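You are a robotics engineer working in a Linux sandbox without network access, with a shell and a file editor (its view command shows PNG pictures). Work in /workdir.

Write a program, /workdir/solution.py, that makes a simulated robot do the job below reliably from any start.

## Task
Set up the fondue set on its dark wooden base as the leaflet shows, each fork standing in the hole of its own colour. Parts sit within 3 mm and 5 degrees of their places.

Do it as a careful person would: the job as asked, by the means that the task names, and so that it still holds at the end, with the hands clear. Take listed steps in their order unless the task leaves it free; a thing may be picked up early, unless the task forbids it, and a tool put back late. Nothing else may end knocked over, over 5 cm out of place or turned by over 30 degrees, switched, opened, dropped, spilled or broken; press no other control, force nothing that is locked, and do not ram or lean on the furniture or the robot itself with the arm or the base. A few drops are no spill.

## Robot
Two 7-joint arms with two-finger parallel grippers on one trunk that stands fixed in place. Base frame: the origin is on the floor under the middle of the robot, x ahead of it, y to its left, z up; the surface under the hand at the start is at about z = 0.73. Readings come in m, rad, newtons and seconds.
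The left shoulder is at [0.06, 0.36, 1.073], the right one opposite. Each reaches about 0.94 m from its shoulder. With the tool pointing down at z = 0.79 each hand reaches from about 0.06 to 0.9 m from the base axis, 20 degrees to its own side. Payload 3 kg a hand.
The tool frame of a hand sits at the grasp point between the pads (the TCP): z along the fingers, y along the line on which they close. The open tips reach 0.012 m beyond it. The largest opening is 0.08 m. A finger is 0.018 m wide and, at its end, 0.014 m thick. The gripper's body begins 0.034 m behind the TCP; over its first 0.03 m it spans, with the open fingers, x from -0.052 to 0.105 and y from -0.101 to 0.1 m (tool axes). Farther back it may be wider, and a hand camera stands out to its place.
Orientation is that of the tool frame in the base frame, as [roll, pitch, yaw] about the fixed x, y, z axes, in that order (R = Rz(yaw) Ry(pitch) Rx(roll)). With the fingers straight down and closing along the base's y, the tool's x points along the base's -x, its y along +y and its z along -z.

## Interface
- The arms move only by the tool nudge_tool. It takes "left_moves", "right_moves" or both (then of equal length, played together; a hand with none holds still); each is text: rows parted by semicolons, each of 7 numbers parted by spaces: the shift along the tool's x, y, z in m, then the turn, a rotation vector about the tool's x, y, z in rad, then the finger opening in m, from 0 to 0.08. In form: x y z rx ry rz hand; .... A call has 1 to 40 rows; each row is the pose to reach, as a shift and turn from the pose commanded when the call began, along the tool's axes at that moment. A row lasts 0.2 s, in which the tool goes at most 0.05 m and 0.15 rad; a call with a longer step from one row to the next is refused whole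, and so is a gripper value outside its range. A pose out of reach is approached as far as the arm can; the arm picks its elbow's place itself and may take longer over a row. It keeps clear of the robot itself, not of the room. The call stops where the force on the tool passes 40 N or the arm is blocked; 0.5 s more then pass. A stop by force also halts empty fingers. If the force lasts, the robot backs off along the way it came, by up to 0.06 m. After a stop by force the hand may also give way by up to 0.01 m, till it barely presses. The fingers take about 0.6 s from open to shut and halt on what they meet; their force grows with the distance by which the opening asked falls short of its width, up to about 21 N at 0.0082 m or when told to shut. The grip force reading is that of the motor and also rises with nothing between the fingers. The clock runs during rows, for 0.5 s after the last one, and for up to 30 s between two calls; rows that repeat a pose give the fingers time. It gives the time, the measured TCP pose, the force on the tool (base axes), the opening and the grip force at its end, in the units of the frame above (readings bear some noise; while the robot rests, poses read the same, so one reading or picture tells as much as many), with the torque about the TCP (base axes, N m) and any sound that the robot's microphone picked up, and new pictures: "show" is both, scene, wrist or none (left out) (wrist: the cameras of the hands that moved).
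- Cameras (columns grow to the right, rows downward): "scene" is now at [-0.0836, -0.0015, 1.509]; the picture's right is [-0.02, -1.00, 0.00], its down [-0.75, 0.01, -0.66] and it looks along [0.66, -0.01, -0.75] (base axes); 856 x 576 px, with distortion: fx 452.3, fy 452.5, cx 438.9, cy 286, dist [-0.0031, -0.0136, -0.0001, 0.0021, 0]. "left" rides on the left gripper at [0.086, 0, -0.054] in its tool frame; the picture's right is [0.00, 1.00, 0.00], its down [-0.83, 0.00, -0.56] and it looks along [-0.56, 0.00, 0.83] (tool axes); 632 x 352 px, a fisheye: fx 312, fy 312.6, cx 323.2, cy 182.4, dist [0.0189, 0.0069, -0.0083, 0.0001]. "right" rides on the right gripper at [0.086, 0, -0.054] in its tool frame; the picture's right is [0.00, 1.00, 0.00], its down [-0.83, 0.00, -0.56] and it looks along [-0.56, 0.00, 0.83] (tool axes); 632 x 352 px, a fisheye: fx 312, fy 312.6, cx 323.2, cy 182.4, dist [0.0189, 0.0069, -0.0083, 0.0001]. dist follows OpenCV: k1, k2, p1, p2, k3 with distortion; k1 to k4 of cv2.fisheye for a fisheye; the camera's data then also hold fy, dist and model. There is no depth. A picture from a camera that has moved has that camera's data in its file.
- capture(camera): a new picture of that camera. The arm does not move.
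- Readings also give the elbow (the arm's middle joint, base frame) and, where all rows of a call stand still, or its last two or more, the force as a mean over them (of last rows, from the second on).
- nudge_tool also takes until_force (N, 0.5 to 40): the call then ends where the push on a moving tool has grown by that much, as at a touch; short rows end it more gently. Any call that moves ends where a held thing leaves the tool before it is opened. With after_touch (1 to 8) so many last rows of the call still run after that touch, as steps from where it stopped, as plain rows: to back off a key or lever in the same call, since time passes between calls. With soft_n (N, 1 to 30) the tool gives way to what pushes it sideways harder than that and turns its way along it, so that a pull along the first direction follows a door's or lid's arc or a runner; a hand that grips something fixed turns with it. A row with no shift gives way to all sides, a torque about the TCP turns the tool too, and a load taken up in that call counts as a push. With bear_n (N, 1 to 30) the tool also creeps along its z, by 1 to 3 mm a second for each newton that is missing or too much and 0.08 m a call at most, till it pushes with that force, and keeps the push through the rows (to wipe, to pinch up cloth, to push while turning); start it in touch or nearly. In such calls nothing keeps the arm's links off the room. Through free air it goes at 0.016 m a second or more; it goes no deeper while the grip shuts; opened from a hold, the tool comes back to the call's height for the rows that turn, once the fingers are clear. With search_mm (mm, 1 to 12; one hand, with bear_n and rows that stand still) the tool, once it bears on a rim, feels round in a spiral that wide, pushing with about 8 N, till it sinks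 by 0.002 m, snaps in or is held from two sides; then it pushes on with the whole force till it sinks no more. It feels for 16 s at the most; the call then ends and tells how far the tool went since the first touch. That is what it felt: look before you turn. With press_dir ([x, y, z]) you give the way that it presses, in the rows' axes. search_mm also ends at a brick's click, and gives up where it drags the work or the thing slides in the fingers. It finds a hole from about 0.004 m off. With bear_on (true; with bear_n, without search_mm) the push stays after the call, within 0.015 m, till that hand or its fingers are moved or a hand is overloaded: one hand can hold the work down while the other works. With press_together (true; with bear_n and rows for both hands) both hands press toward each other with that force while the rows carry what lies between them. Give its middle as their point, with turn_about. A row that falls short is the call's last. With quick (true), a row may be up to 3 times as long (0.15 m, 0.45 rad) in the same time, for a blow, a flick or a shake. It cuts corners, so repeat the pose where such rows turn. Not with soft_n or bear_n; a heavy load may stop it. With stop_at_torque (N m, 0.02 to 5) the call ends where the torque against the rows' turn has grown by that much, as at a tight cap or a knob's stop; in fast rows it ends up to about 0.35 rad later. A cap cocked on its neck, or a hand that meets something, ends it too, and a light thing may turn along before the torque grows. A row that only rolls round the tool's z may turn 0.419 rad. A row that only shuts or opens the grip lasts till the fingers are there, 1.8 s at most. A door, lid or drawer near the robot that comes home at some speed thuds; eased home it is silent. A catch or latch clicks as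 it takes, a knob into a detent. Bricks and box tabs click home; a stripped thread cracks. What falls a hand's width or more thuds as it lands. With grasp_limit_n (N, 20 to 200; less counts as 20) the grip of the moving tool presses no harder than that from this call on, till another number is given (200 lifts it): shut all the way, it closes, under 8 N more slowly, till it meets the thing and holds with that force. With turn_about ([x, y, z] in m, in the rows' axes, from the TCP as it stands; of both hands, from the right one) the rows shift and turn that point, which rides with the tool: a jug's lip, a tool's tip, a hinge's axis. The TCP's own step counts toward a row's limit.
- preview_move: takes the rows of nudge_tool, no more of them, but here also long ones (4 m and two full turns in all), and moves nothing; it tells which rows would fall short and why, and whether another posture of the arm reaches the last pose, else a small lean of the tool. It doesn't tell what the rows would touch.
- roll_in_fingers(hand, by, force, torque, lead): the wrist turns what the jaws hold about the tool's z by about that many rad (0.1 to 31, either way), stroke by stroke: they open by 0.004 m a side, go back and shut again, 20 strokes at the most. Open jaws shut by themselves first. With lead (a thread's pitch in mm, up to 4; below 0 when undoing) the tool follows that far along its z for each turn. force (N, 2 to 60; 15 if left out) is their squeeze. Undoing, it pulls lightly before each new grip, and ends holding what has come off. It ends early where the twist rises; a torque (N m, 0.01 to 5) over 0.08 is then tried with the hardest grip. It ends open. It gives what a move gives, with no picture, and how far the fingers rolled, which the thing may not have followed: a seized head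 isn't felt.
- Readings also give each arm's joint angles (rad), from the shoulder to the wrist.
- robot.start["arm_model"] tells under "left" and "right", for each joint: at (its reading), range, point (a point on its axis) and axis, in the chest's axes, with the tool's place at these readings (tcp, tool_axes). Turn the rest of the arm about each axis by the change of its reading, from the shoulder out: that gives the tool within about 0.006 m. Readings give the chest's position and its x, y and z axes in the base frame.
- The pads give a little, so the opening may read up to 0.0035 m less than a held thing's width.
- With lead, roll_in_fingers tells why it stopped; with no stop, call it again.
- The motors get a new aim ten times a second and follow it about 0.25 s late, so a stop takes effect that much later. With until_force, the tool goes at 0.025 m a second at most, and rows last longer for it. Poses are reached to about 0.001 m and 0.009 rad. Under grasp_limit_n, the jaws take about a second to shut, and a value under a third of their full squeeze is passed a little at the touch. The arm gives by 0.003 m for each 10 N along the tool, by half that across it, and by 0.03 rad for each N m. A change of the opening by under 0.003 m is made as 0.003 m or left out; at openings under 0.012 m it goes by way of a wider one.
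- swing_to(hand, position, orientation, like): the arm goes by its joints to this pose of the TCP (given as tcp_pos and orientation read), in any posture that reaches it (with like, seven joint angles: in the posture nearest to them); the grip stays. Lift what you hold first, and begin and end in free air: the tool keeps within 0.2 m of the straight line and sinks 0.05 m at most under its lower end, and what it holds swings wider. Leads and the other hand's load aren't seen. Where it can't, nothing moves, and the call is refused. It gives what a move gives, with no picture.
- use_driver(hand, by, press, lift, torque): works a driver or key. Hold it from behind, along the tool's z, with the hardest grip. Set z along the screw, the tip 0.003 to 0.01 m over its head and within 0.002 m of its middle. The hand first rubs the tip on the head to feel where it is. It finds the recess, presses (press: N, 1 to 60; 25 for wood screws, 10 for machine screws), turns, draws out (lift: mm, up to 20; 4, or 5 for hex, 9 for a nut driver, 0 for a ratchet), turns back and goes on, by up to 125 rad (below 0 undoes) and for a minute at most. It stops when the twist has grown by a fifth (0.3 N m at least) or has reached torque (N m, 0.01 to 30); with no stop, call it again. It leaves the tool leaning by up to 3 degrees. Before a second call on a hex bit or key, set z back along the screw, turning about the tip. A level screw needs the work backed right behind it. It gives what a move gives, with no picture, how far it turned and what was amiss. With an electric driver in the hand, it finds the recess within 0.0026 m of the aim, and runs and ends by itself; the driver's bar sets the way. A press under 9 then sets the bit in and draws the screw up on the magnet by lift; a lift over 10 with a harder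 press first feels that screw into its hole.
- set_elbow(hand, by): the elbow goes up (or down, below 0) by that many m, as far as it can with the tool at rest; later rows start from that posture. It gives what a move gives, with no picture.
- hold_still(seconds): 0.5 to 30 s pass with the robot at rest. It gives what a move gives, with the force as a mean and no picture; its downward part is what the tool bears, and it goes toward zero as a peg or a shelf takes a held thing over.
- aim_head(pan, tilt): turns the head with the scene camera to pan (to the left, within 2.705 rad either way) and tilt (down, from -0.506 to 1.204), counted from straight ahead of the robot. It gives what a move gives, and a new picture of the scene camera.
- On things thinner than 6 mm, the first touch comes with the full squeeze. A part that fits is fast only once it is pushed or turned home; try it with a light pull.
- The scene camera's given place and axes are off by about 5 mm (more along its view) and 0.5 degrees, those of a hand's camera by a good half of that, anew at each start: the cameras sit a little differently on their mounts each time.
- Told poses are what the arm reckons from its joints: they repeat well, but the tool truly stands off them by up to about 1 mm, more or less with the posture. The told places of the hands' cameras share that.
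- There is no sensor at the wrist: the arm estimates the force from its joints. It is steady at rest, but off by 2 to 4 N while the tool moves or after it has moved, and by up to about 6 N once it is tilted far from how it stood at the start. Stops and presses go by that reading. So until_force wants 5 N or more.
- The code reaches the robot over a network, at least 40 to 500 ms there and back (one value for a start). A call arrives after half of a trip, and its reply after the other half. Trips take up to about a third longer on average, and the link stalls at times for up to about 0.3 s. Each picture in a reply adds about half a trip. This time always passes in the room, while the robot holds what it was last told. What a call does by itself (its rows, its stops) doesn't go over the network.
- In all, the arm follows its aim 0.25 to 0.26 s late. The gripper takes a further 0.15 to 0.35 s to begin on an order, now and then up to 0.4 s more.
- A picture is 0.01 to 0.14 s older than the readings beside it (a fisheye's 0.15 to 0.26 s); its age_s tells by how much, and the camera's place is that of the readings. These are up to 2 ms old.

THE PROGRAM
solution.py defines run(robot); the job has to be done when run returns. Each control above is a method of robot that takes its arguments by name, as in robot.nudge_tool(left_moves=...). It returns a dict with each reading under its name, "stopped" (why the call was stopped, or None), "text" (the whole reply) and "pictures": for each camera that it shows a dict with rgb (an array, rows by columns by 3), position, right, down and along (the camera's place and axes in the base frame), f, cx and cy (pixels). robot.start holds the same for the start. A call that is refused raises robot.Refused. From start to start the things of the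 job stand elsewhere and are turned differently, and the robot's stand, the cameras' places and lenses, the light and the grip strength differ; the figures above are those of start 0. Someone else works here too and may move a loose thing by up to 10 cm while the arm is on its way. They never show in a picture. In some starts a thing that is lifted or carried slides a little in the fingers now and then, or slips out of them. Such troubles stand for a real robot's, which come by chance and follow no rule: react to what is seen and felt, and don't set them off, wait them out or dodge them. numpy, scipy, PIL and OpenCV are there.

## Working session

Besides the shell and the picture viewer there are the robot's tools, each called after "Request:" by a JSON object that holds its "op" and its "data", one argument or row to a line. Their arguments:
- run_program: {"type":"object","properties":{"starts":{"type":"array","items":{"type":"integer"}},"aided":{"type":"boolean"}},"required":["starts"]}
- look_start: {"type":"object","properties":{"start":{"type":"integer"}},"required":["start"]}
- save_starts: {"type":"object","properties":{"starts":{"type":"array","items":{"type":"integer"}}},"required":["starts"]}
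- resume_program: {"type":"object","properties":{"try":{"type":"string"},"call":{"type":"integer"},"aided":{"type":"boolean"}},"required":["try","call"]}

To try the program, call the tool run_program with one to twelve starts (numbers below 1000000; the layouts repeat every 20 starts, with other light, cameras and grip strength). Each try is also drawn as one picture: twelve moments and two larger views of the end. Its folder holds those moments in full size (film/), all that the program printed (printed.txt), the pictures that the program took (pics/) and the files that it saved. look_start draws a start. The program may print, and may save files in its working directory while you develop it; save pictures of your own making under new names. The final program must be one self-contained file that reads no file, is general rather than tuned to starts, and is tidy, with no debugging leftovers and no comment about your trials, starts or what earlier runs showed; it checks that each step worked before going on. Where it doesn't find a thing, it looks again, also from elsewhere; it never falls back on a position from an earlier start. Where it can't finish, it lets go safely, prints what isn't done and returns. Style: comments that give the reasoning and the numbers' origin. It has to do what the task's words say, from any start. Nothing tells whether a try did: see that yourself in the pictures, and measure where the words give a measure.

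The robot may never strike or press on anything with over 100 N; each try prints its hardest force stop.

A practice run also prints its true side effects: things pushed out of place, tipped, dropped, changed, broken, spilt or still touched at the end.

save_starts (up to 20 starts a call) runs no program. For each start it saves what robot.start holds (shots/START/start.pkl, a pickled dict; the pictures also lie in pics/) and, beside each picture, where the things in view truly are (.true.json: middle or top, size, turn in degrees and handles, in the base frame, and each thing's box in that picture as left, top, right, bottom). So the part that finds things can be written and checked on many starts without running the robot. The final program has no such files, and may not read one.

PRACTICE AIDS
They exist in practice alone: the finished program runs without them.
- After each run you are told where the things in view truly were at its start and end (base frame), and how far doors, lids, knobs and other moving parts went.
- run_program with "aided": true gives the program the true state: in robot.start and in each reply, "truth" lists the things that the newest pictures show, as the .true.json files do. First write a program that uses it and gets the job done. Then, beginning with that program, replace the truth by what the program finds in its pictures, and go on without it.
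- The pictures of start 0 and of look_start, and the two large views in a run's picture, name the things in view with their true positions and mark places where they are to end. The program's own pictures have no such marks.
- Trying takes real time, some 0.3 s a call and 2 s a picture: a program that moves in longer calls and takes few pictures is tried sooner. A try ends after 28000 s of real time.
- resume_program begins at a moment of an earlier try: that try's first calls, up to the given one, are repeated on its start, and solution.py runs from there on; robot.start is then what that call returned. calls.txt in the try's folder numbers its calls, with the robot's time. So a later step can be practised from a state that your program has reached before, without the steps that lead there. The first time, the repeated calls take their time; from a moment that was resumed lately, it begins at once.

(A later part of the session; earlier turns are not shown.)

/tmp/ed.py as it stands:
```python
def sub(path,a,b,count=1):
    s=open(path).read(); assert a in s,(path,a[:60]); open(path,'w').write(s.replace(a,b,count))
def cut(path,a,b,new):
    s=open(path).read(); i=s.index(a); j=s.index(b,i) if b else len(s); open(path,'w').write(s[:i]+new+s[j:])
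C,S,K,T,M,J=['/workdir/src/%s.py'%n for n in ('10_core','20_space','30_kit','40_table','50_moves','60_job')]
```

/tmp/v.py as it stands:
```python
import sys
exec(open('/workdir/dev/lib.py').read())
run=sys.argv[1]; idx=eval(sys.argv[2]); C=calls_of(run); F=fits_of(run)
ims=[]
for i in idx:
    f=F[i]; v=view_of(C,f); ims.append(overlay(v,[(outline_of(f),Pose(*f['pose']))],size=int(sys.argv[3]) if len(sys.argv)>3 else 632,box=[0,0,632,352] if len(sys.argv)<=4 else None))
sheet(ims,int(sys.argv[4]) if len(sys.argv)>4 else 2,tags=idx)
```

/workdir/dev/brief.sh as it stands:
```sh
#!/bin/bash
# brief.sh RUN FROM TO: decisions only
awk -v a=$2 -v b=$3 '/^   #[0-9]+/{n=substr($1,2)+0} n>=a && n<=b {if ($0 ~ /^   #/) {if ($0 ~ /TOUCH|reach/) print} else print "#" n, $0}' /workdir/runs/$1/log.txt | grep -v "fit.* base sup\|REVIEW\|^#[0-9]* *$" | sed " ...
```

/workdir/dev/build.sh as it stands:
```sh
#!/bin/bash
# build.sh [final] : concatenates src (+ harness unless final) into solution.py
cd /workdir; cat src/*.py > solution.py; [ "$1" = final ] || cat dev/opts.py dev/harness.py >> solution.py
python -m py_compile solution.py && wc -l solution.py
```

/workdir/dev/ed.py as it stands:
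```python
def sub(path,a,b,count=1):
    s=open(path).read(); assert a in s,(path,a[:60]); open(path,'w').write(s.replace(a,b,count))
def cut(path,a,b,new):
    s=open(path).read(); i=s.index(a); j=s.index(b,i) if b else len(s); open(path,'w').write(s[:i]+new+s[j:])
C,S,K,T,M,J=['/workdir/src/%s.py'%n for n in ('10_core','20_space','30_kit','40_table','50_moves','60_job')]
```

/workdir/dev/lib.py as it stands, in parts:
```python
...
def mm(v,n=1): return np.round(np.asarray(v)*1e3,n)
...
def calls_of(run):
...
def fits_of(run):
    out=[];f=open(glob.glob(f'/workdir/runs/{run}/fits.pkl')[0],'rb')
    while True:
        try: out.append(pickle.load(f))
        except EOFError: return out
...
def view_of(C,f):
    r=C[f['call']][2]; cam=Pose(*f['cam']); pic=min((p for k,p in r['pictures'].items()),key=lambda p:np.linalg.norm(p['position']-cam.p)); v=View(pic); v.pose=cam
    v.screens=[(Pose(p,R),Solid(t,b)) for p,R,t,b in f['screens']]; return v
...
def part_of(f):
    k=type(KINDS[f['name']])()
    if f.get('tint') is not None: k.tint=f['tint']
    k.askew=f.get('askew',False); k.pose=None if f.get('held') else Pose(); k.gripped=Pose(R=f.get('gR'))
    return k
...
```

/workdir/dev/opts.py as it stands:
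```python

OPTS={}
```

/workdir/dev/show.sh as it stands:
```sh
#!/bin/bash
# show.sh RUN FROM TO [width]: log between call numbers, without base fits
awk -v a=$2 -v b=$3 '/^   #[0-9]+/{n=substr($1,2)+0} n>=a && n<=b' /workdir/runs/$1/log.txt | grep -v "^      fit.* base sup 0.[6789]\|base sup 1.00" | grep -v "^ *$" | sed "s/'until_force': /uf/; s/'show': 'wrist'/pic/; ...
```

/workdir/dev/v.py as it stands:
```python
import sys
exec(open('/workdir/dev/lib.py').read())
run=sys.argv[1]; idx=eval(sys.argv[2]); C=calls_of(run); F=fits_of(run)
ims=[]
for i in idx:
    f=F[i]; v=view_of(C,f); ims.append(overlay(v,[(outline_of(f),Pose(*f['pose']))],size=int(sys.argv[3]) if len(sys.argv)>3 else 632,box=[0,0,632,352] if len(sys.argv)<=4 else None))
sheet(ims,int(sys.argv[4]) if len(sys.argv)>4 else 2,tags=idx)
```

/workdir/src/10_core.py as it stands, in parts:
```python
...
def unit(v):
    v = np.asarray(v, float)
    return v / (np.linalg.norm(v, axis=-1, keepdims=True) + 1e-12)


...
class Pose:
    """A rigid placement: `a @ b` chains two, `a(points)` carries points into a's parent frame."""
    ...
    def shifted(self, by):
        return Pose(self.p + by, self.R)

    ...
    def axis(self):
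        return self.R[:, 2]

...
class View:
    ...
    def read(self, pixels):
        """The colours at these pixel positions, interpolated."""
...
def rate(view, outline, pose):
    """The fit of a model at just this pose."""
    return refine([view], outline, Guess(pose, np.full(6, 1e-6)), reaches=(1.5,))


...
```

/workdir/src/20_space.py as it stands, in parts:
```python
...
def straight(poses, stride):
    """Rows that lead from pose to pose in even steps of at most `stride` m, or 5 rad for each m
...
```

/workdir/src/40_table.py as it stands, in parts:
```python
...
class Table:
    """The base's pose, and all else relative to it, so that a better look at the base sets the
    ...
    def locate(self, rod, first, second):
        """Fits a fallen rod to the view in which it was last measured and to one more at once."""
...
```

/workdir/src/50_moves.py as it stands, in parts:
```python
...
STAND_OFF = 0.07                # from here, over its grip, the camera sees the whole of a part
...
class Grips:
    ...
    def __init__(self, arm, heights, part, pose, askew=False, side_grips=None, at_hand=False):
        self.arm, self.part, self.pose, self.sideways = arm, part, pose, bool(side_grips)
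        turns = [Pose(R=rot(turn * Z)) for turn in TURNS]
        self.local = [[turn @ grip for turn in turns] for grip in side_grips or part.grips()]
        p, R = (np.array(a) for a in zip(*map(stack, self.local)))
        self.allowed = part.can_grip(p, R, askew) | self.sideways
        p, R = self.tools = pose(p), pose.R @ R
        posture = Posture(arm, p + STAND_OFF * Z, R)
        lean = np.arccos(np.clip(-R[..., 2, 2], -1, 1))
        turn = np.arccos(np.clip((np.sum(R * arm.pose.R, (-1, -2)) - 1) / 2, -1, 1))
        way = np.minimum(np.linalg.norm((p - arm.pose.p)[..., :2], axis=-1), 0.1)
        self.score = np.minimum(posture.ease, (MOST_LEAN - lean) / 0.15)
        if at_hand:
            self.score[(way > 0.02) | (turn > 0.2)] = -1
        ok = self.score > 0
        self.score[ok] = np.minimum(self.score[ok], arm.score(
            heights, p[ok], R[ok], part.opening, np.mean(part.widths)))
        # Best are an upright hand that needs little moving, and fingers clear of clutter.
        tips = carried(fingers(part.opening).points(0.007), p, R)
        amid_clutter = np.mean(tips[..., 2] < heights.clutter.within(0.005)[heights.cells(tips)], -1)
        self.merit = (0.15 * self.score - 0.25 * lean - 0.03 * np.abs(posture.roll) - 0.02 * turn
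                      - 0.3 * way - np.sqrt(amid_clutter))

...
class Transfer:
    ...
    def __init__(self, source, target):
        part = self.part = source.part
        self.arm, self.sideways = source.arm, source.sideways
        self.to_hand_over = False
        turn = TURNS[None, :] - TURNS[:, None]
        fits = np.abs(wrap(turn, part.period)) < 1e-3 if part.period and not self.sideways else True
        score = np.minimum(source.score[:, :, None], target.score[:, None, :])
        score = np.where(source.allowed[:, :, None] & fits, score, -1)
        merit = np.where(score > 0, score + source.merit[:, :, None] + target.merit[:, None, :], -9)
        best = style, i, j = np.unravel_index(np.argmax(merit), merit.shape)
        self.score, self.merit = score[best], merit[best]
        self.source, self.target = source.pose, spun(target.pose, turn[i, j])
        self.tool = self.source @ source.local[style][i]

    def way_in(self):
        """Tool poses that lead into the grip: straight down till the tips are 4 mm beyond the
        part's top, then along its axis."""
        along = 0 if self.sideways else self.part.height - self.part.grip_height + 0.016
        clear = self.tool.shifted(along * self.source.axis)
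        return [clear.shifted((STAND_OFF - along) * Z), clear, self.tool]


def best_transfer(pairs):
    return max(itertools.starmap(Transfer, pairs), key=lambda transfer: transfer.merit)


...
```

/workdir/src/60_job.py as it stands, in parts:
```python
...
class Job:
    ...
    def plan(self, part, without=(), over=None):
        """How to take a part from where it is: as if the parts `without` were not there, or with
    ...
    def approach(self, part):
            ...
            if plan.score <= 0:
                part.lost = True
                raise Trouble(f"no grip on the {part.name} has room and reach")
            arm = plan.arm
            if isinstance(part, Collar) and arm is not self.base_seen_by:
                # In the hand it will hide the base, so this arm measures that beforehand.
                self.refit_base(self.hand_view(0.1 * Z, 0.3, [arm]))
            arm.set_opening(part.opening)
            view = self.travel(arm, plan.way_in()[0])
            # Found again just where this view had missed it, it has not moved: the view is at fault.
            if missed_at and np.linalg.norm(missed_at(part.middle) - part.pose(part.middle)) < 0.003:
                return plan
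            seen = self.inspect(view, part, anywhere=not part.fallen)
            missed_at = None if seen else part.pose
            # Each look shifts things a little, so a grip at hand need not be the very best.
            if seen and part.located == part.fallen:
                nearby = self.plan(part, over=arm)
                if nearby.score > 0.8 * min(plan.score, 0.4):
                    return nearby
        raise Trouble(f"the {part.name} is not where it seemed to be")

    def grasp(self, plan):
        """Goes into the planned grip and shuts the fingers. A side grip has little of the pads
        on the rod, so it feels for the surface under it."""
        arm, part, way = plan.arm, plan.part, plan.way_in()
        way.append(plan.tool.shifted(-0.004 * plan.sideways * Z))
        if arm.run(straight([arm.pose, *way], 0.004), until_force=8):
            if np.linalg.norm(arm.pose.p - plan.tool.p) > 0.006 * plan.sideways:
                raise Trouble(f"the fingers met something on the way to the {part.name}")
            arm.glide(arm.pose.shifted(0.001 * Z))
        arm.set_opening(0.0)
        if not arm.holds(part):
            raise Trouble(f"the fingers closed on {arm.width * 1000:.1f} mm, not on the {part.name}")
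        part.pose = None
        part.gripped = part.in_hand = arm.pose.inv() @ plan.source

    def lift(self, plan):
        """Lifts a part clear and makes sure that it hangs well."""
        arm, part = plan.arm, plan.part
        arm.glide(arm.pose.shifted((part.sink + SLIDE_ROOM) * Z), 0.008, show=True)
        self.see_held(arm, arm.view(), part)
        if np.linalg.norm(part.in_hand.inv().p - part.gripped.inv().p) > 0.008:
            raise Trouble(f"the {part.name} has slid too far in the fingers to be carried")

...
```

```bash
cd /workdir; cat > /tmp/e2.py <<'E'
exec(open('/workdir/dev/ed.py').read())
sub(J,"if seen and part.located == part.fallen:","if seen and (part.located or not part.fallen):")
sub(M,'''        way = np.minimum(np.linalg.norm((p - arm.pose.p)[..., :2], axis=-1), 0.1)
''','''        # The hand comes straight down till its tips are 4 mm beyond the top, then along the axis.
        self.along = 0 if self.sideways else part.height - part.grip_height + 0.016
        way = np.minimum(np.linalg.norm((p + self.along * pose.axis - arm.pose.p)[..., :2], axis=-1), 0.1)
''')
cut(M,'''        self.tool = self.source @ source.local''','def best_transfer','''        self.tool = self.source @ source.local[style][i]
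        clear = self.tool.shifted(source.along * self.source.axis)
        self.way_in = [clear.shifted((STAND_OFF - source.along) * Z), clear, self.tool]


''')
s=open(J).read().replace('plan.way_in()[0]','plan.way_in[0]'); open(J,'w').write(s)
sub(J,'''        arm, part, way = plan.arm, plan.part, plan.way_in()
        way.append(plan.tool.shifted(-0.004 * plan.sideways * Z))
        if arm.run(straight([arm.pose, *way], 0.004), until_force=8):''','''        arm, part = plan.arm, plan.part
        way = [arm.pose, *plan.way_in, plan.tool.shifted(-0.004 * plan.sideways * Z)]
        if arm.run(straight(way, 0.004), until_force=8):''')
E
python /tmp/e2.py; dev/build.sh
cat > dev/t_two.py <<'E'
exec(open('/workdir/dev/lib.py').read())
for run,pairs in (('019_start115',[(303,304),(305,306),(307,304),(406,407),(407,409),(415,416),(424,425),(355,358),(459,460),(461,462)]),('019_start116',[(247,252),(281,282),(283,279),(291,279)])):
    C=calls_of(run); F=fits_of(run)
    for a,b in pairs:
        fa,fb=F[a],F[b]; va,vb=view_of(C,fa),view_of(C,fb); rod=part_of(fa); rod.askew=True; rod.pose=Pose(*fa['pose']); rod.lost=False
        T=Table(Pose(),Pose((9,9,9))); T.screens=lambda r:[]; p0=rod.pose; t0=time.time(); T.locate(rod,va,vb); p=rod.pose
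        t=min([t for t in C[fa['call']][2]['truth']+C[fb['call']][2]['truth'] if t['name']=='fondue fork'],key=lambda t:np.linalg.norm(p0(rod.middle)-t['centre']))
        n=[unit(np.cross(p.axis,p(rod.barrel_middle)-v.pose.p)) for v in (va,vb)]
        print(run[-3:],a,b,'dihedral %.0f'%np.degrees(np.arccos(abs(n[0]@n[1]))),'before',mm(p0(rod.middle)-t['centre']),'%.1f'%np.degrees(p0.tilt),'after',mm(p(rod.middle)-t['centre']),'%.1f'%np.degrees(p.tilt),'true',t['tilt'],rod.located,['%.2f'%rate(v,rod.outline,p).support for v in (va,vb)],'%.1fs'%(time.time()-t0))
E
python dev/t_two.py
```

```text
2391 solution.py
115 303 304 dihedral 16 before [ 0.5 -5.5  9.3] 90.0 after [-0.6  2.2 -1.3] 84.7 true 84 True ['0.79', '0.74'] 0.3s
115 305 306 dihedral 41 before [ 15.3 -14.    9. ] 89.6 after [-1.3 -0.4  1.1] 83.6 true 84 True ['0.77', '0.74'] 0.3s
115 307 304 dihedral 41 before [-11.7   2.1  16.6] 95.1 after [-1.6 -0.4  1.2] 83.8 true 84 True ['0.73', '0.77'] 0.3s
115 406 407 dihedral 3 before [  4.   -3.3 -11.3] 111.9 after [-0.7  0.6  3.6] 90.6 true 90 True ['0.81', '0.75'] 0.3s
115 407 409 dihedral 14 before [ 7.2 -3.9 -9.7] 111.7 after [ 1.5  0.2 -0.4] 95.5 true 90 True ['0.59', '0.71'] 0.3s
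115 415 416 dihedral 0 before [ -1.3  -5.5 -11.6] 112.9 after [-0.4  0.2 -0.4] 95.8 true 90 True ['0.74', '0.67'] 0.3s
115 424 425 dihedral 0 before [  4.7  -5.4 -10.2] 112.8 after [ 0.   0.2 -0.5] 96.5 true 90 True ['0.66', '0.70'] 0.3s
115 355 358 dihedral 16 before [1.  0.5 0. ] 74.3 after [0.9 1.1 0.1] 73.4 true 75 True ['0.81', '0.93'] 0.3s
115 459 460 dihedral 40 before [-0.7  0.2  0.4] 73.9 after [-1.   0.7  0. ] 72.2 true 72 True ['0.90', '0.99'] 0.3s
115 461 462 dihedral 18 before [-1.3  0.8 -0.4] 73.9 after [-0.5  1.9  2.7] 73.0 true 72 True ['0.85', '0.80'] 0.3s
116 247 252 dihedral 6 before [ 1.3 -1.2  2.2] 109.4 after [ 1.  -1.2  2.5] 108.3 true 108 True ['0.89', '0.81'] 0.3s
116 281 282 dihedral 1 before [  1.7  -9.5 -15.9] 90.0 after [ 0.7 -0.9 -2.3] 107.5 true 104 True ['0.94', '0.87'] 0.3s
116 283 279 dihedral 4 before [  1.5 -14.2 -15.7] 90.0 after [0.4 1.8 1.3] 111.3 true 104 True ['0.76', '0.66'] 0.3s
116 291 279 dihedral 2 before [  0.5 -15.6 -15.6] 89.5 after [ 0.4 -1.7 -2.1] 106.1 true 104 True ['0.90', '0.29'] 0.3s
```

```bash
cd /workdir; timeout 570 python dev/t_plan.py "range(20)"
```

```text
0 cuR1.0 crR1.0 leR1.0 leR1.0 leR1.0 riR1.0 poL1.0 coR1.0 foR0.6 foR0.7 foL0.9 foL1.0 foL0.7 foL1.0 3s
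1 cuR1.0 crR1.0 leR1.0 leR1.0 leR1.0 riR1.0 poR0.7 coR1.0 foR0.7 foR0.7 foR1.0 foR1.0 foR0.7 foR1.0 3s
2 cuR0.7 crR1.0 leR1.0 leR1.0 leR1.0 riR1.0 poR1.0 coR1.0 foR0.7 foR0.7 foR0.9 foR1.0 foR0.7 foL1.0 3s
3 cuR0.7 crR1.0 leR1.0 leR1.0 leR1.0 riR1.0 poL1.0 coR1.0 foR0.7 foR0.7 foR1.0 foR1.0 foL0.7 foL1.0 3s
4 cuL1.0 crown NONE leL1.0 leL1.0 leL1.0 riL0.7 poL1.0 coL1.0 foR0.7 foR0.7 foR0.7 foR0.7 foR1.0 foR1.0 3s
5 cuR0.7 crR1.0 leR1.0 leR1.0 leR1.0 riR1.0 poL1.0 coR1.0 foR0.5 foR0.7 foL0.9 foL1.0 foL0.7 foL1.0 3s
6 cuR0.3 crR1.0 leR1.0 leR1.0 leR1.0 riR1.0 poR1.0 coR1.0 foR0.7 foR0.7 foR1.0 foR1.0 foL0.7 foL1.0 3s
7 cuR0.7 crR1.0 leR1.0 leR1.0 leR1.0 riR1.0 poL1.0 coR1.0 foR0.7 foR0.7 foR1.0 foR1.0 foL0.7 foL1.0 3s
8 cuR0.9 crR1.0 leR1.0 leR1.0 leR1.0 riR0.2 poL1.0 coR1.0 foR0.2 foR0.7 fo*L0.7 foR0.7 foL0.9 foL0.6 foL1.0 3s
9 cuR0.7 crR1.0 leR1.0 leR1.0 leR1.0 riR1.0 poL1.0 coR1.0 foR0.7 foR0.7 foR0.9 foR1.0 foR0.7 foL1.0 3s
10 cuR0.9 crR1.0 leR1.0 leR1.0 leR1.0 riR0.3 poR0.3 coR1.0 foR0.7 foR0.7 fo*L0.7 foR0.7 foR0.6 foR0.7 foR1.0 3s
11 cuR0.6 crR1.0 leR1.0 leR1.0 leR1.0 riR1.0 poL1.0 coR1.0 foR0.5 foR0.7 foL0.9 foL1.0 foL0.7 foL1.0 3s
12 cuR0.7 crR1.0 leR1.0 leR1.0 leR1.0 riR1.0 poL1.0 coR1.0 foR0.6 foR0.7 foL1.0 foL1.0 foL0.7 foL1.0 3s
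13 cuR0.7 crR1.0 leR1.0 leR1.0 leR1.0 riR1.0 poL1.0 coR1.0 foR0.6 foR0.7 foL1.0 foL1.0 foL0.7 foL1.0 3s
14 cuR1.0 crR1.0 leR1.0 leR1.0 leR1.0 riR1.0 poL1.0 coR1.0 foR0.7 foR0.7 fo*L0.7 foR0.7 foR1.0 foL0.7 foL1.0 3s
15 cuR0.7 crR1.0 leL1.0 leR1.0 leR1.0 riR1.0 poL0.9 coR1.0 fo*L0.7 foR1.0 foR0.7 foL0.9 foL1.0 foL0.7 foL1.0 3s
16 cuR0.7 crR1.0 leR1.0 leR1.0 leR1.0 riR0.2 poL1.0 coR1.0 fo*L0.2 foR1.0 foR0.7 fo*L0.7 foR0.7 foL1.0 foL0.7 foL1.0 3s
17 cuR1.0 crR1.0 leR1.0 leR1.0 leR1.0 riR1.0 poL1.0 coR1.0 foR0.5 foR0.7 foL0.9 foL1.0 foL0.7 foL1.0 3s
18 cuR1.0 crR1.0 leR1.0 leR1.0 leR1.0 riR1.0 poL1.0 coR1.0 foR0.6 foR0.7 foL1.0 foL1.0 foL0.7 foL1.0 3s
19 cuR0.2 crR1.0 leR1.0 leR1.0 leR1.0 riR1.0 poL1.0 coR1.0 foR0.6 foR0.7 foL0.9 foL1.0 foL0.7 foL1.0 3s
```

```bash
cd /workdir; printf '\nOPTS=dict(goon=True,drop=dict(fork=[0.7,0.3,0.5,0.2,0.45,0.85]))\n' > dev/opts.py; dev/build.sh; rm -f runs/01[5-7]_*/calls*.pkl; df -h /workdir | tail -1
```

```text
2391 solution.py
/dev/vda        252G  2.7G   79G   4% /
```

Request:
{"op": "run_program", "data": {
  "starts": [105],
  "aided": true
}}

```text
start 105: the program ran to its end; ended at 2923 s after 551 calls; force stops 0; side effects: none; picture: runs/020_start105/film.png
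truly, at the start (base frame, m): burner cup middle [0.461, 0.082, 0.757], turned -79.0 degrees; burner crown middle [0.528, -0.088, 0.751], turned 3.0 degrees; stand leg middle [0.515, -0.15, 0.786], turned 90.0 degrees; stand leg middle [0.515, -0.195, 0.786], turned 90.0 degrees; stand leg middle [0.515, -0.24, 0.786], turned 90.0 degrees; pot ring middle [0.695, -0.43, 0.751], turned 90.0 degrees; cheese pot middle [0.716, 0.18, 0.779], turned 14.0 degrees; splash collar middle [0.537, -0.35, 0.751], turned 90.0 degrees; fondue fork middle [0.525, 0.253, 0.836], turned 90.0 degrees; fondue fork middle [0.525, 0.127, 0.836], turned 90.0 degrees; fondue fork middle [0.525, 0.295, 0.836], turned 90.0 degrees; fondue fork middle [0.525, 0.085, 0.836], turned 90.0 degrees; fondue fork middle [0.525, 0.211, 0.836], turned 90.0 degrees; fondue fork middle [0.525, 0.169, 0.836], turned 90.0 degrees; fondue base middle [0.677, -0.1, 0.761], turned 90.0 degrees; peg middle [0.355, 0.255, 0.738], turned -175.0 degrees
truly, at the end (base frame, m): burner cup middle [0.676, -0.1, 0.767], turned -101.0 degrees; burner crown middle [0.677, -0.1, 0.79], turned 0.0 degrees; stand leg middle [0.706, -0.049, 0.794], turned 113.0 degrees; stand leg middle [0.706, -0.152, 0.794], turned 90.0 degrees; stand leg middle [0.618, -0.1, 0.794], turned 99.0 degrees; pot ring middle [0.677, -0.101, 0.833], turned -150.0 degrees; cheese pot middle [0.677, -0.1, 0.871], turned -90.0 degrees; splash collar middle [0.676, -0.1, 0.915], turned 105.0 degrees; fondue fork middle [0.664, -0.097, 0.907], turned 73.0 degrees; fondue fork middle [0.677, -0.227, 0.846], turned -90.0 degrees; fondue fork middle [0.627, -0.227, 0.846], turned 90.0 degrees; fondue fork middle [0.773, -0.07, 0.764], turned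 -142.0 degrees; fondue fork middle [0.587, -0.02, 0.744], turned -9.0 degrees; fondue fork middle [0.627, 0.027, 0.846], turned 87.0 degrees; teal t-shirt middle [0.418, 0.578, 0.752], its own corners (two of the hem, then the upper outer ends) [[0.376, 0.598, 0.731], [0.411, 0.564, 0.752], [0.334, 0.645, 0.733], [0.386, 0.504, 0.731]], the middle of its top edge [0.518, 0.656, 0.734], 24% lying open; fondue leaflet middle [0.35, -0.3, 0.863], turned 90.0 degrees
 TROUBLES #122 practice drop, #138 no hand camera can get a view there, #149 the fork was not found, #170 no hand camera can get a view there, #187 the fork was not found, #187 the fork did not get to its place, #194 practice drop, #204 the fingers met something on the way to the fork, #211 the fingers met something on the way to the fork, #217 the fingers met something on the way to the fork, #224 the fingers met something on the way to the fork, #231 the fingers met something on the way to the fork, #266 the left arm has no way there within its reach, #269 practice drop, #315 practice drop, #363 the fork does not go in, #389 the fork does not go in, #402 no grip on the fork has room and reach, #408 no grip on the fork has room and reach, #414 no grip on the fork has room and reach, #418 no grip on the fork has room and reach, #422 no grip on the fork has room and reach, #426 no grip on the fork has room and reach, #427 the fork did not get to its place, #434 practice drop, #454 the right arm has no way there within its reach, #454 the right arm has no way there within its reach, #484 the right arm has no way there within its reach, #484 the right arm has no way there within its reach, #508 the right arm has no way there within its reach, #508 the right arm has no way there within its reach, #517 no grip on the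 fork has room and reach, #522 no grip on the fork has room and reach, #527 no grip on the fork has room and reach, #532 no grip on the fork has room and reach, #534 the fork did not get to its place, #542 practice drop, #550 the fork did not get to its place, #550 the fork did not get to its place, #550 the fork did not get to its place misfits cu0.3 cr0.2 le0.2 le0.2 le0.2 ri0.3 po0.3 co0.7 foinf fo0.4 fo0.1 fo46.7 fo37.8 fo0.2 []
```

```bash
cd /workdir; grep -n "swing_to\|set_elbow" runs/020_start105/log.txt | cut -c1-60 | awk '{print $2,$3}' | tr '\n' ' ' | cut -c1-900; echo; dev/brief.sh 020_start105 119 152 135 | head -40
```

```text
#159 swing_to #202 swing_to #208 set_elbow #308 set_elbow #327 set_elbow #397 swing_to #454 swing_to #484 swing_to #533 set_elbow #545 set_elbow 

#119 fit[104] sup 0.93 view 1.00 p [524.9 252.6 803.1] tilt 0.7 yaw 89.7 held tcp [ -0.1 -2.2 175.4] marks 0.98/52 |  [-0.3 0.1 -0.9] t
#119 INSERT fork
#122 PRACTICE DROP
#124 fit[105] sup 0.08 view 0.26 p [ 680.9 -155. 912.1] tilt 0.0 yaw 90.0 loose marks 0.18/22 NOSHOW |  [ 20.9 -86. 85.1] tilt 35.0 yaw
#124 find False 2s
#124 fork: practice drop
#124 CARRY fork
#124 SEEK fork
#125 find False 9s
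#127 find True 10s
#127 fit[106] sup 0.69 view 1.00 p [173.1 242.7 735. ] tilt 89.9 yaw -2.2 FOUND marks 0.58/32 |  [-355.6 18.8 -100.8] tilt 0.0 yaw 90.0
#128 fit[107] sup 0.31 view 1.00 p [172.9 246.2 735.3] tilt 90.1 yaw -2.1 loose marks 0.48/32 NOSHOW |  [-355.6 -19.7 -100.8] tilt 0.0 
#128 find False 9s
#129 find False 8s
#130 find False 8s
#131 find False 9s
#132 find False 8s
#133 find False 8s
#136 find False 8s
#137 find False 8s
#138 find False 9s
#140 find False 8s
#141 find False 8s
#143 find False 8s
#144 find False 9s
#145 find False 7s
#147 find False 6s
#149 find False 8s
#149 fork: the was not found
#149 CARRY fork
#149 SEEK fork
#151 find False 9s
```

View /workdir/runs/020_start105/film.png

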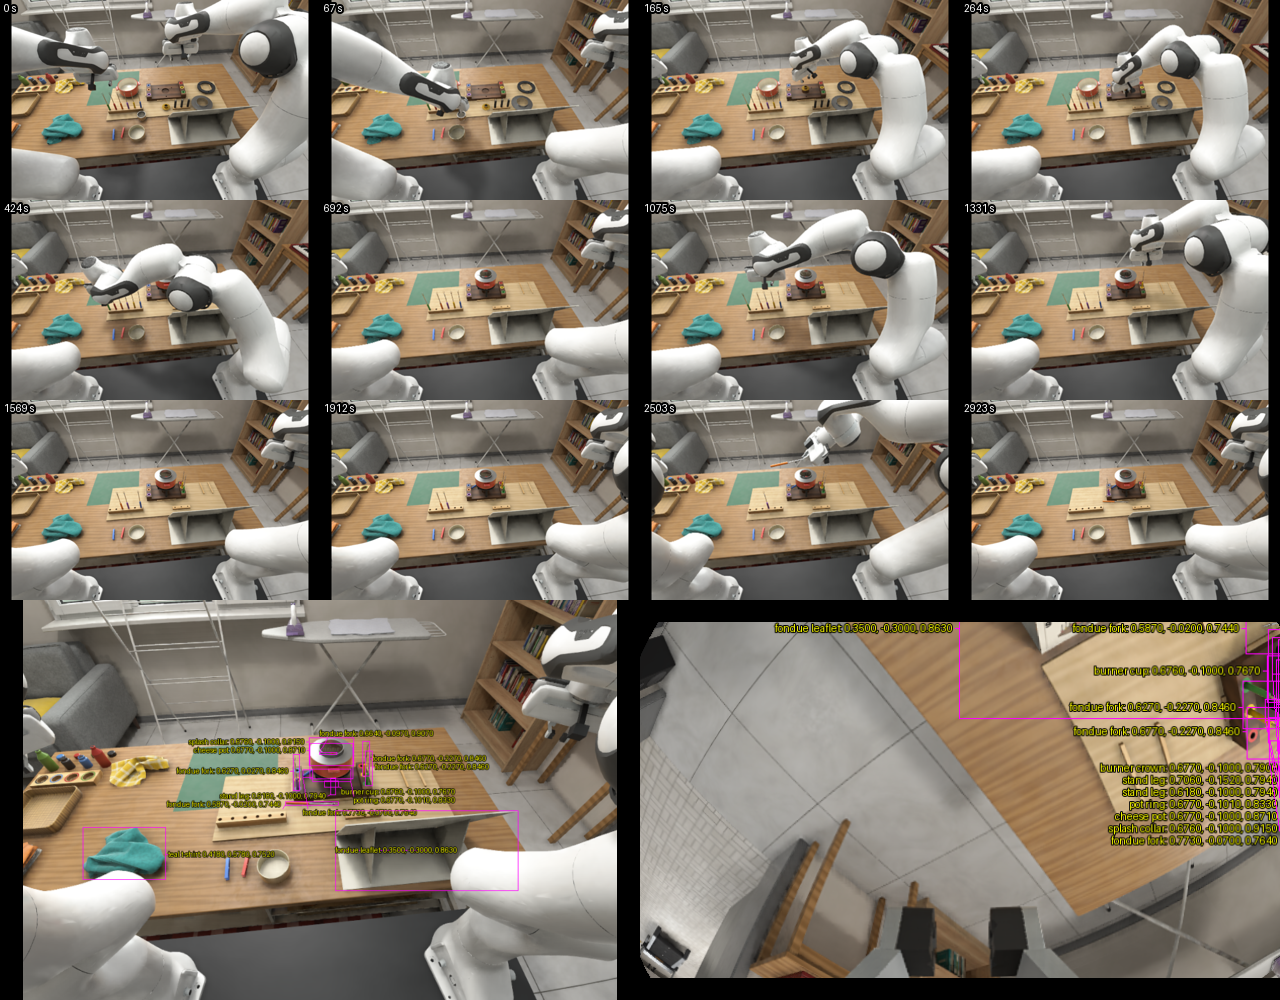

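```bash
cd /workdir; tail -1 runs/020_start105/log.txt; dev/show.sh 020_start105 119 123 120 | grep "^ #"; dev/brief.sh 020_start105 194 268 135 | grep -v "INSERT\|kept tcp\|CARRY" | head -50
```

```text
END calls 551 real 3357 s cpu 952 s
 #119 t429 R rows 11 {pic} -> p [524.7 253.1 978.9] F [-2.9 -0.8 1.5] w 8.0 e12/0 
 #120 t435 R rows 22 {} -> p [ 712.1 -106.5 1133.6] F [-2. 0.4 0.9] w 8.0 e3/0 
 #121 t437 R rows 7 {} -> p [ 718.5 -154.9 1133.5] F [-0.5 0.9 0.5] w 22.0 e2/0 
 #122 t439 R rows 3 {} -> p [ 718.5 -154.9 1133.4] F [-0.5 0.9 0.5] w 0.0 e2/0 
 #123 t440 R rows 3 {} -> p [ 718.5 -154.9 1133.4] F [-0.5 0.9 0.5] w 17.8 e2/0 
#194 PRACTICE DROP
#196 fit[116] sup 0.76 view 1.00 p [579.6 -2.8 745.2] tilt 0.3 yaw 90.0 loose marks 0.79/20 NOSHOW |  [ 0.4 -1.4 6.2] tilt 1.0 yaw 90.0
#196 find False 3s
#196 fork: practice drop
#196 SEEK fork
#197 find True 11s
#197 fit[117] sup 0.86 view 1.00 p [581.2 -2.5 739. ] tilt 0.6 yaw 90.0 FOUND marks 0.94/32 |  [ 1.4 -0.8 -0. ] tilt 1.0 yaw 90.0
#199 fit[118] sup 0.92 view 1.00 p [579.8 -2.1 738.7] tilt 0.6 yaw 90.0 loose marks 0.91/32 |  [-0.1 -0.6 -0.3] tilt 1.0 yaw 90.0
#200 fit[119] sup 0.89 view 1.00 p [580. -2.3 738.5] tilt 0.9 yaw 90.0 marks 0.91/32 |  [-0.2 -0.2 -0.5] tilt 1.0 yaw 90.0
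#200 plan right score 1.00 lean 1 grip [ -0. -0. 175.] target [-127. -0. 10.]
#203 fit[120] sup 0.72 view 1.00 p [580.8 -2.3 739.1] tilt 0.7 yaw 90.0 loose marks 0.77/32 |  [ 1.1 -0.3 0.1] tilt 1.0 yaw 90.0
#203 plan right score 1.00 lean 1 grip [ -0. -0. 175.] target [-127. -0. 10.]
#203 GRASP right score 1.00 lean 1 grip [ -0. -0. 175.] target [-127. -0. 10.]
 #204 t1154 R rows 18 {uf8} -> p [578.5 0.9 935.1] F [-2. 2.1 4.7] w 17.8 TOUCH e77/-11 
#205 fit[121] sup 0.70 view 1.00 p [581.2 -3. 739.2] tilt 0.3 yaw 90.0 loose marks 0.68/32 |  [-0.4 -1.5 0.2] tilt 1.0 yaw 90.0
#205 fork: the fingers met something on the way to the fork
#206 fit[122] sup 0.90 view 1.00 p [581.9 -2.4 739.1] tilt 0.8 yaw 90.0 loose marks 0.97/32 |  [ 0.6 -1.5 0.1] tilt 1.0 yaw 90.0
#207 fit[123] sup 0.83 view 0.83 p [584. 0.2 735.6] tilt 0.9 yaw 90.0 marks 0.97/32 |  [ 3.3 1.2 -3.4] tilt 1.0 yaw 90.0
#207 plan right score 1.00 lean 1 grip [ 0. 0. 175.] target [-127. -0. 10.]
#210 fit[124] sup 0.73 view 0.84 p [584.1 -0.4 735.5] tilt 0.8 yaw 90.0 loose marks 0.79/32 |  [ 3.3 0.8 -3.5] tilt 1.0 yaw 90.0
#210 plan right score 1.00 lean 1 grip [ 0. 0. 175.] target [-127. -0. 10.]
#210 GRASP right score 1.00 lean 1 grip [ 0. 0. 175.] target [-127. -0. 10.]
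 #211 t1180 R rows 18 {uf8} -> p [586.2 -1.9 934.8] F [0.3 1.9 1.9] w 17.8 TOUCH e17/-1 
#212 fit[125] sup 0.72 view 1.00 p [581.1 -2.9 739.3] tilt 0.6 yaw 90.0 loose marks 0.66/32 |  [-0.3 -0.8 0.3] tilt 1.0 yaw 90.0
#212 fork: the fingers met something on the way to the fork
#213 fit[126] sup 0.89 view 1.00 p [582.4 -2.1 738.8] tilt 1.0 yaw 90.0 loose marks 0.94/32 |  [ 1.4 -0.5 -0.2] tilt 1.0 yaw 90.0
#214 fit[127] sup 0.88 view 0.83 p [584.5 0.3 735.9] tilt 1.2 yaw 90.0 marks 0.97/32 |  [ 3.6 1.7 -3.1] tilt 1.0 yaw 90.0
#214 plan right score 1.00 lean 1 grip [ 0. 0. 175.] target [-127. -0. 10.]
#216 fit[128] sup 0.73 view 0.84 p [584.6 -0.6 735.7] tilt 0.9 yaw 90.0 loose marks 0.82/32 |  [ 3.6 1.1 -3.3] tilt 1.0 yaw 90.0
#216 plan right score 1.00 lean 1 grip [ 0. 0. 175.] target [-127. -0. 10.]
#216 GRASP right score 1.00 lean 1 grip [ 0. 0. 175.] target [-127. -0. 10.]
 #217 t1204 R rows 18 {uf8} -> p [585.6 -2.1 932.4] F [-2.7 1.8 4.7] w 17.8 TOUCH e5/0 
#218 fit[129] sup 0.67 view 1.00 p [581. -2.7 739.1] tilt 0.5 yaw 90.0 loose marks 0.66/32 |  [ 0.7 -1. 0.1] tilt 0.0 yaw 89.0
#218 fork: the fingers met something on the way to the fork
#220 fit[130] sup 0.91 view 1.00 p [580.3 -0.2 739. ] tilt 0.2 yaw 90.0 loose marks 0.97/32 |  [ 0.6 0.7 -0. ] tilt 0.0 yaw 89.0
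#222 fit[131] sup 0.68 view 0.82 p [581.5 -0.7 733.1] tilt 1.5 yaw 90.0 marks 1.00/32 |  [ 3.9 1.2 -5.9] tilt 0.0 yaw 89.0
#222 plan right score 1.00 lean 1 grip [ -0. -0. 175.] target [-127. -0. 10.]
#223 fit[132] sup 0.64 view 0.82 p [581.1 -3. 733.1] tilt 1.5 yaw 90.0 loose marks 0.85/32 |  [ 3.4 -1. -5.9] tilt 0.0 yaw 89.0
#223 plan right score 1.00 lean 1 grip [ -0. -0. 175.] target [-127. -0. 10.]
#223 GRASP right score 1.00 lean 1 grip [ -0. -0. 175.] target [-127. -0. 10.]
 #224 t1230 R rows 19 {uf8} -> p [584.7 -0.3 932.9] F [-3. 0.5 5.6] w 17.8 TOUCH e6/0 
#225 fit[133] sup 0.65 view 1.00 p [580.3 -1.7 739.4] tilt 0.1 yaw 90.0 loose marks 0.71/32 |  [-0.5 0.2 0.4] tilt 0.0 yaw 89.0
#225 fork: the fingers met something on the way to the fork
#226 fit[134] sup 0.88 view 1.00 p [581.7 -2.5 738.9] tilt 0.1 yaw 90.0 loose marks 1.00/32 |  [ 0.9 -0.7 -0.1] tilt 0.0 yaw 89.0
#228 fit[135] sup 0.81 view 0.84 p [584. 1.2 736. ] tilt 1.4 yaw 90.0 marks 1.00/32 |  [ 5.2 4.1 -3. ] tilt 0.0 yaw 89.0
#228 plan right score 1.00 lean 1 grip [ 0. 0. 175.] target [-127. -0. 10.]
#230 fit[136] sup 0.65 view 0.82 p [582. -0.9 735. ] tilt 1.3 yaw 90.0 loose marks 0.78/32 |  [ 3.1 1.6 -4. ] tilt 0.0 yaw 89.0
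#230 plan right score 0.99 lean 1 grip [ 0. 0. 175.] target [-127. -0. 10.]
#230 GRASP right score 0.99 lean 1 grip [ 0. 0. 175.] target [-127. -0. 10.]
 #231 t1258 R rows 19 {uf8} -> p [585.6 0.2 932.5] F [0.2 2.1 4.5] w 17.8 TOUCH e6/0 
```

```bash
cd /workdir; dev/brief.sh 020_start105 238 268 130 | grep -v "INSERT\|kept tcp\|CARRY" | tail -12; dev/brief.sh 020_start105 315 404 138 | grep -v "INSERT\|CARRY" | sed 's/ view [0-9.]*//; s/ marks [0-9./]*//' | head -64
```

```text
#250 plan right score 1.00 lean 0 grip [ 0. 0. 175.] target [-127. 0. 10.]
#250 GRASP right score 1.00 lean 0 grip [ 0. 0. 175.] target [-127. 0. 10.]
#253 fit[158] sup 0.83 view 0.99 p [ 677.1 -228.4 813.2] tilt 0.4 yaw -0.4 held tcp [ -0.1 -0. 175.3] marks 0.97/31 |  [ 0.2 -0.7 
#254 fit[159] sup 0.78 view 0.98 p [ 678.1 -229.1 813.6] tilt 1.0 yaw 89.3 held tcp [ -2.1 -0.2 175.2] marks 1.00/30 |  [ 0.1 1.6 
 #257 t1362 R rows 32 {uf6} -> p [ 677.3 -228.3 923.8] F [-0.8 1.8 2.1] w 2.8 TOUCH e8/0 
#260 fit[166] sup 0.86 view 0.72 p [ 678.4 -226.3 749. ] tilt 0.2 yaw 89.8 marks 0.95/42 |  [ 1.3 1. -0. ] tilt 0.0 yaw -90.0
#260 => off [ 0.9 -0.1 0.1] tilt 0.2 yaw 0.0 misfit 0.31
#260 plan left score 0.85 lean 30 grip [ 0. 0. 175.] target [-127. 50. 10.]
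#263 fit[167] sup 0.97 view 0.73 p [524.8 294.8 738.9] tilt 0.1 yaw 89.8 marks 0.94/36 |  [-0.1 -0.2 -0.1] tilt 0.0 yaw 90.0
#263 plan left score 0.87 lean 30 grip [ 0. 0. 175.] target [-127. 50. 10.]
#263 GRASP left score 0.87 lean 30 grip [ 0. 0. 175.] target [-127. 50. 10.]
#266 fit[168] sup 0.86 view 1.00 p [523.3 295.3 804.2] tilt 0.4 yaw 89.9 held tcp [ 0.1 -0. 175.1] marks 0.98/52 |  [-0. 0.2 0.2] 
#315 PRACTICE DROP
#317 fit[198] sup 0.19 p [593.2 62.4 739. ] tilt 0.1 yaw 90.0 loose NOSHOW |  [ 33.4 -99.6 70. ] tilt 77.0 yaw -82
#317 find False 9s
#317 fork: practice drop
#318 fit[200] sup 0.90 p [ 674.7 -225.8 749.6] tilt 0.3 yaw 89.9 |  [-2.3 1.8 0.6] tilt 0.0 yaw -90.0
#318 fit[202] sup 0.92 p [ 624.9 -226. 749.7] tilt 0.2 yaw 89.8 |  [-2.1 1.4 0.7] tilt 0.0 yaw 90.0
#318 SEEK fork
#319 find True 9s
#319 fit[203] sup 0.91 p [652.1 162.7 744.3] tilt 75.2 yaw -89.4 FOUND |  [-1.7 -0.4 3. ] tilt 77.0 yaw -82.0
#320 fit[204] sup 0.82 p [653.3 162.3 743.5] tilt 75.6 yaw -89.4 loose |  [-0.6 0.1 1.6] tilt 77.0 yaw -82.0
#321 fit[205] sup 0.86 p [654.6 162.7 743.2] tilt 76.2 yaw -88.9 |  [ 0.4 -0.6 0.3] tilt 77.0 yaw -82.0
#321 plan left score 1.00 lean 30 HANDOVER grip [-1. 10. 75.] target [193. 156. 295.]
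#323 fit[206] sup 0.81 p [654.7 162.5 743.8] tilt 76.2 yaw -89.1 loose |  [ 0.5 -0.2 0.9] tilt 77.0 yaw -82.0
#323 plan left score 1.00 lean 30 HANDOVER grip [-1. 10. 75.] target [193. 156. 295.]
#323 GRASP left score 1.00 lean 30 HANDOVER grip [-1. 10. 75.] target [193. 156. 295.]
#326 fit[207] sup 0.78 p [655.1 164.2 811.5] tilt 78.4 yaw -88.9 held tcp [-0.6 5.5 73.7] |  [ 0.1 -0.4 1. ] tilt 
#326 HAND_OVER 
#328 fit[208] sup 0.78 p [ 519.8 94.9 1034.9] tilt 74.8 yaw -8.0 held tcp [-0.6 5.4 73.7] |  [-0. 0.3 0.4] tilt 73
#329 fit[209] sup 0.68 p [ 521.5 95.2 1039.9] tilt 78.3 yaw -8.3 loose |  [ 0.9 -0.8 -0.5] tilt 73.0 yaw 6.0
#330 fit[210] sup 0.69 p [ 522.8 94.5 1040.8] tilt 78.7 yaw -8.7 loose NOSHOW |  [ 1.4 -1.5 -0.1] tilt 73.0 yaw 6.
#330 GRASP right score 0.63 lean 49 grip [ 0. 0. 175.] target [127. -50. 10.]
#335 fit[211] sup 0.31 p [ 523.8 94.2 1105.7] tilt 78.7 yaw 81.2 kept tcp [ 0.2 1.5 174.5] NOSHOW |  [ 2.2 -1.8 -0
#338 fit[212] sup 0.22 p [724.7 27.8 814. ] tilt 0.2 yaw -90.1 kept tcp [ 0.2 1.5 174.5] NOSHOW |  [-2. 0.1 1. ] t
#339 fit[214] sup 0.13 p [725.3 27. 794.3] tilt 0.2 yaw -90.1 kept tcp [ 0.2 1.5 174.5] NOSHOW |  [-2.4 -0.7 1.3] 
#340 fit[216] sup 0.11 p [726.6 27.2 788.5] tilt 0.2 yaw -90.1 kept tcp [ 0.2 1.5 174.5] NOSHOW |  [-2.2 -0.5 0.5]
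 #341 t1749 R rows 32 {uf6} -> p [727.4 26.9 959.3] F [-2.9 2.4 1.9] w 8.0 TOUCH e31/-3 
#342 fit[218] sup 0.16 p [726.1 27.2 814.6] tilt 0.2 yaw -90.1 kept tcp [ 0.2 1.5 174.9] NOSHOW |  [-2.6 -0.6 0.6]
#343 fit[220] sup 0.12 p [726.3 27.1 793.2] tilt 0.3 yaw -90.1 kept tcp [ 0.2 1.5 174.9] NOSHOW |  [-2.5 -0.6 0.2]
#344 fit[222] sup 0.11 p [725.3 27.3 788.5] tilt 0.2 yaw -90.1 kept tcp [ 0.2 1.5 174.9] NOSHOW |  [-2.4 -0.5 0.5]
#345 fit[224] sup 0.07 p [726.3 27. 787.8] tilt 0.2 yaw -90.1 kept tcp [ 0.2 1.5 174.9] NOSHOW |  [-2.5 -0.7 0.8] 
 #346 t1762 R rows 31 {uf6} -> p [728.1 27.4 959.3] F [-4.1 3.4 2.5] w 8.0 TOUCH e30/-4 
 #348 t1766 R rows 32 {uf6} -> p [728.3 25.5 959.3] F [-4. 3.1 0.5] w 8.0 TOUCH e30/-3 
 #350 t1770 R rows 32 {uf6} -> p [727.9 29.4 959.4] F [-4.4 2.1 1.8] w 8.0 TOUCH e29/-3 
 #352 t1774 R rows 32 {uf6} -> p [728.3 23.9 958.8] F [-3.7 2.4 1.1] w 7.7 TOUCH e29/-3 
 #354 t1778 R rows 32 {uf6} -> p [729.2 31.4 959.3] F [-3.6 1.1 -0.4] w 7.7 TOUCH e28/-3 
 #356 t1783 R rows 32 {uf6} -> p [728.2 20.8 958.9] F [-2.3 2.8 2.8] w 7.7 TOUCH e28/-3 
 #358 t1787 R rows 32 {uf6} -> p [728.6 33.2 959.2] F [-3. 1.6 0.7] w 7.7 TOUCH e28/-3 
 #360 t1793 R rows 32 {uf6} -> p [728. 19.9 946.2] F [-4. 3.2 3.3] w 2.4 TOUCH e27/-3 
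 #362 t1798 R rows 32 {uf6} -> p [728.8 34.9 959.4] F [-1.9 2.8 3. ] w 2.4 TOUCH e26/-2 
#364 fit[226] sup 0.70 p [729.6 21.3 814.7] tilt 1.8 yaw -90.0 held tcp [ -1.4 1.1 175.1] |  [-0.1 0.8 0.7] tilt 2
#365 fit[228] sup 0.57 p [725.4 28.1 794.2] tilt 0.4 yaw -90.0 kept tcp [ -1.4 1.1 175.1] |  [0. 0.9 0.2] tilt 4.0
#366 fit[230] sup 0.58 p [725.3 27.1 789.3] tilt 0.4 yaw -90.0 kept tcp [ -1.4 1.1 175.1] |  [-0.1 0.8 0.3] tilt 4
#367 fit[232] sup 0.54 p [725.7 27.4 789.6] tilt 0.4 yaw -90.0 kept tcp [ -1.4 1.1 175.1] NOSHOW |  [-0.7 1.1 0.6]
 #368 t1813 R rows 32 {uf6} -> p [728.4 27.5 959.3] F [-0.8 2.8 0. ] w 2.4 TOUCH e23/-2 
#369 fit[234] sup 0.59 p [726.6 27.5 814.9] tilt 0.3 yaw -90.0 held tcp [ -0.4 1.2 174.1] |  [-0. 0.9 0.9] tilt 4.
#370 fit[236] sup 0.56 p [725.9 27.5 794.2] tilt 0.3 yaw -90.0 kept tcp [ -0.4 1.2 174.1] |  [-0.6 0.9 1.2] tilt 4
#371 fit[238] sup 0.55 p [726. 27.8 789.1] tilt 0.3 yaw -90.0 kept tcp [ -0.4 1.2 174.1] |  [-0.6 1.1 1.1] tilt 4.
 #372 t1824 R rows 32 {uf6} -> p [727.8 27.6 959.3] F [-2.1 1.3 1.5] w 2.4 TOUCH e23/-2 
 #374 t1828 R rows 32 {uf6} -> p [728.5 25.9 959.1] F [-3.3 1.7 1. ] w 2.4 TOUCH e23/-2 
 #376 t1832 R rows 32 {uf6} -> p [728.9 31.1 959.6] F [-3.6 3.1 2.3] w 2.4 TOUCH e22/-1 
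 #378 t1836 R rows 32 {uf6} -> p [728. 25.6 959. ] F [-2.6 3.5 2.3] w 2.4 TOUCH e22/-1 
 #380 t1840 R rows 32 {uf6} -> p [728.2 32.5 959.4] F [-2.7 2.6 2.3] w 2.4 TOUCH e21/-1 
 #382 t1846 R rows 32 {uf6} -> p [727.5 23.5 942.6] F [-1.2 2.1 1.2] w 2.4 TOUCH e21/-2 
 #384 t1851 R rows 32 {uf6} -> p [729.2 34.8 959.5] F [-3.7 3. 2.1] w 2.4 TOUCH e20/-2 
 #386 t1856 R rows 32 {uf6} -> p [727.8 21. 959.7] F [-3.8 3.5 2.2] w 2.4 TOUCH e20/-2 
 #388 t1860 R rows 32 {uf6} -> p [728.5 36.5 959.5] F [-2.2 3.6 0.6] w 2.4 TOUCH e19/-1 
 #390 t1867 R rows 40 {uf6} -> p [727.5 37.2 959.4] F [-2.9 3. 1.8] w 2.4 TOUCH e19/-1 
#392 fit[241] sup 0.27 p [723.1 31.1 749.4] tilt 1.4 yaw -90.0 NOSHOW |  [-51.7 102.8 82.3] tilt 90.0 yaw -142.0
#392 find False 8s
#392 fork: the does not go in
#394 fit[243] sup 0.75 p [ 679.2 -225.4 749.2] tilt 0.5 yaw 90.0 |  [1.7 2.2 0.2] tilt 0.0 yaw -90.0
#394 fit[245] sup 0.68 p [ 628.7 -226.7 749.1] tilt 0.1 yaw 90.0 |  [1.5 0.4 0.1] tilt 0.0 yaw 90.0
#394 SEEK fork
#395 find False 10s
```

```bash
cd /workdir; grep "fit\[21[1246]\]" runs/020_start105/log.txt | sed 's/.*kept//' | cut -c1-130; python dev/v.py 020_start105 "[208,209,210,211,212,226]" 400 3
```

```text
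 tcp [  0.2   1.5 174.5] best 0.76 [-3.2 -2.1 -9.4] marks 0.28/32 NOSHOW | vs truth [ 2.2 -1.8 -0.2] tilt 73.0 yaw 6.0
 tcp [  0.2   1.5 174.5] best 0.35 [6.4 9.4 0.2] marks 0.42/32 NOSHOW | vs truth [-2.   0.1  1. ] tilt 6.0 yaw -150.0
 tcp [  0.2   1.5 174.5] best 0.41 [3.9 9.7 0.2] marks 0.33/32 NOSHOW | vs truth [-2.4 -0.7  1.3] tilt 6.0 yaw -149.0
 tcp [  0.2   1.5 174.5] best 0.46 [3.6 3.7 0. ] marks 0.33/32 NOSHOW | vs truth [-2.2 -0.5  0.5] tilt 6.0 yaw -149.0
```

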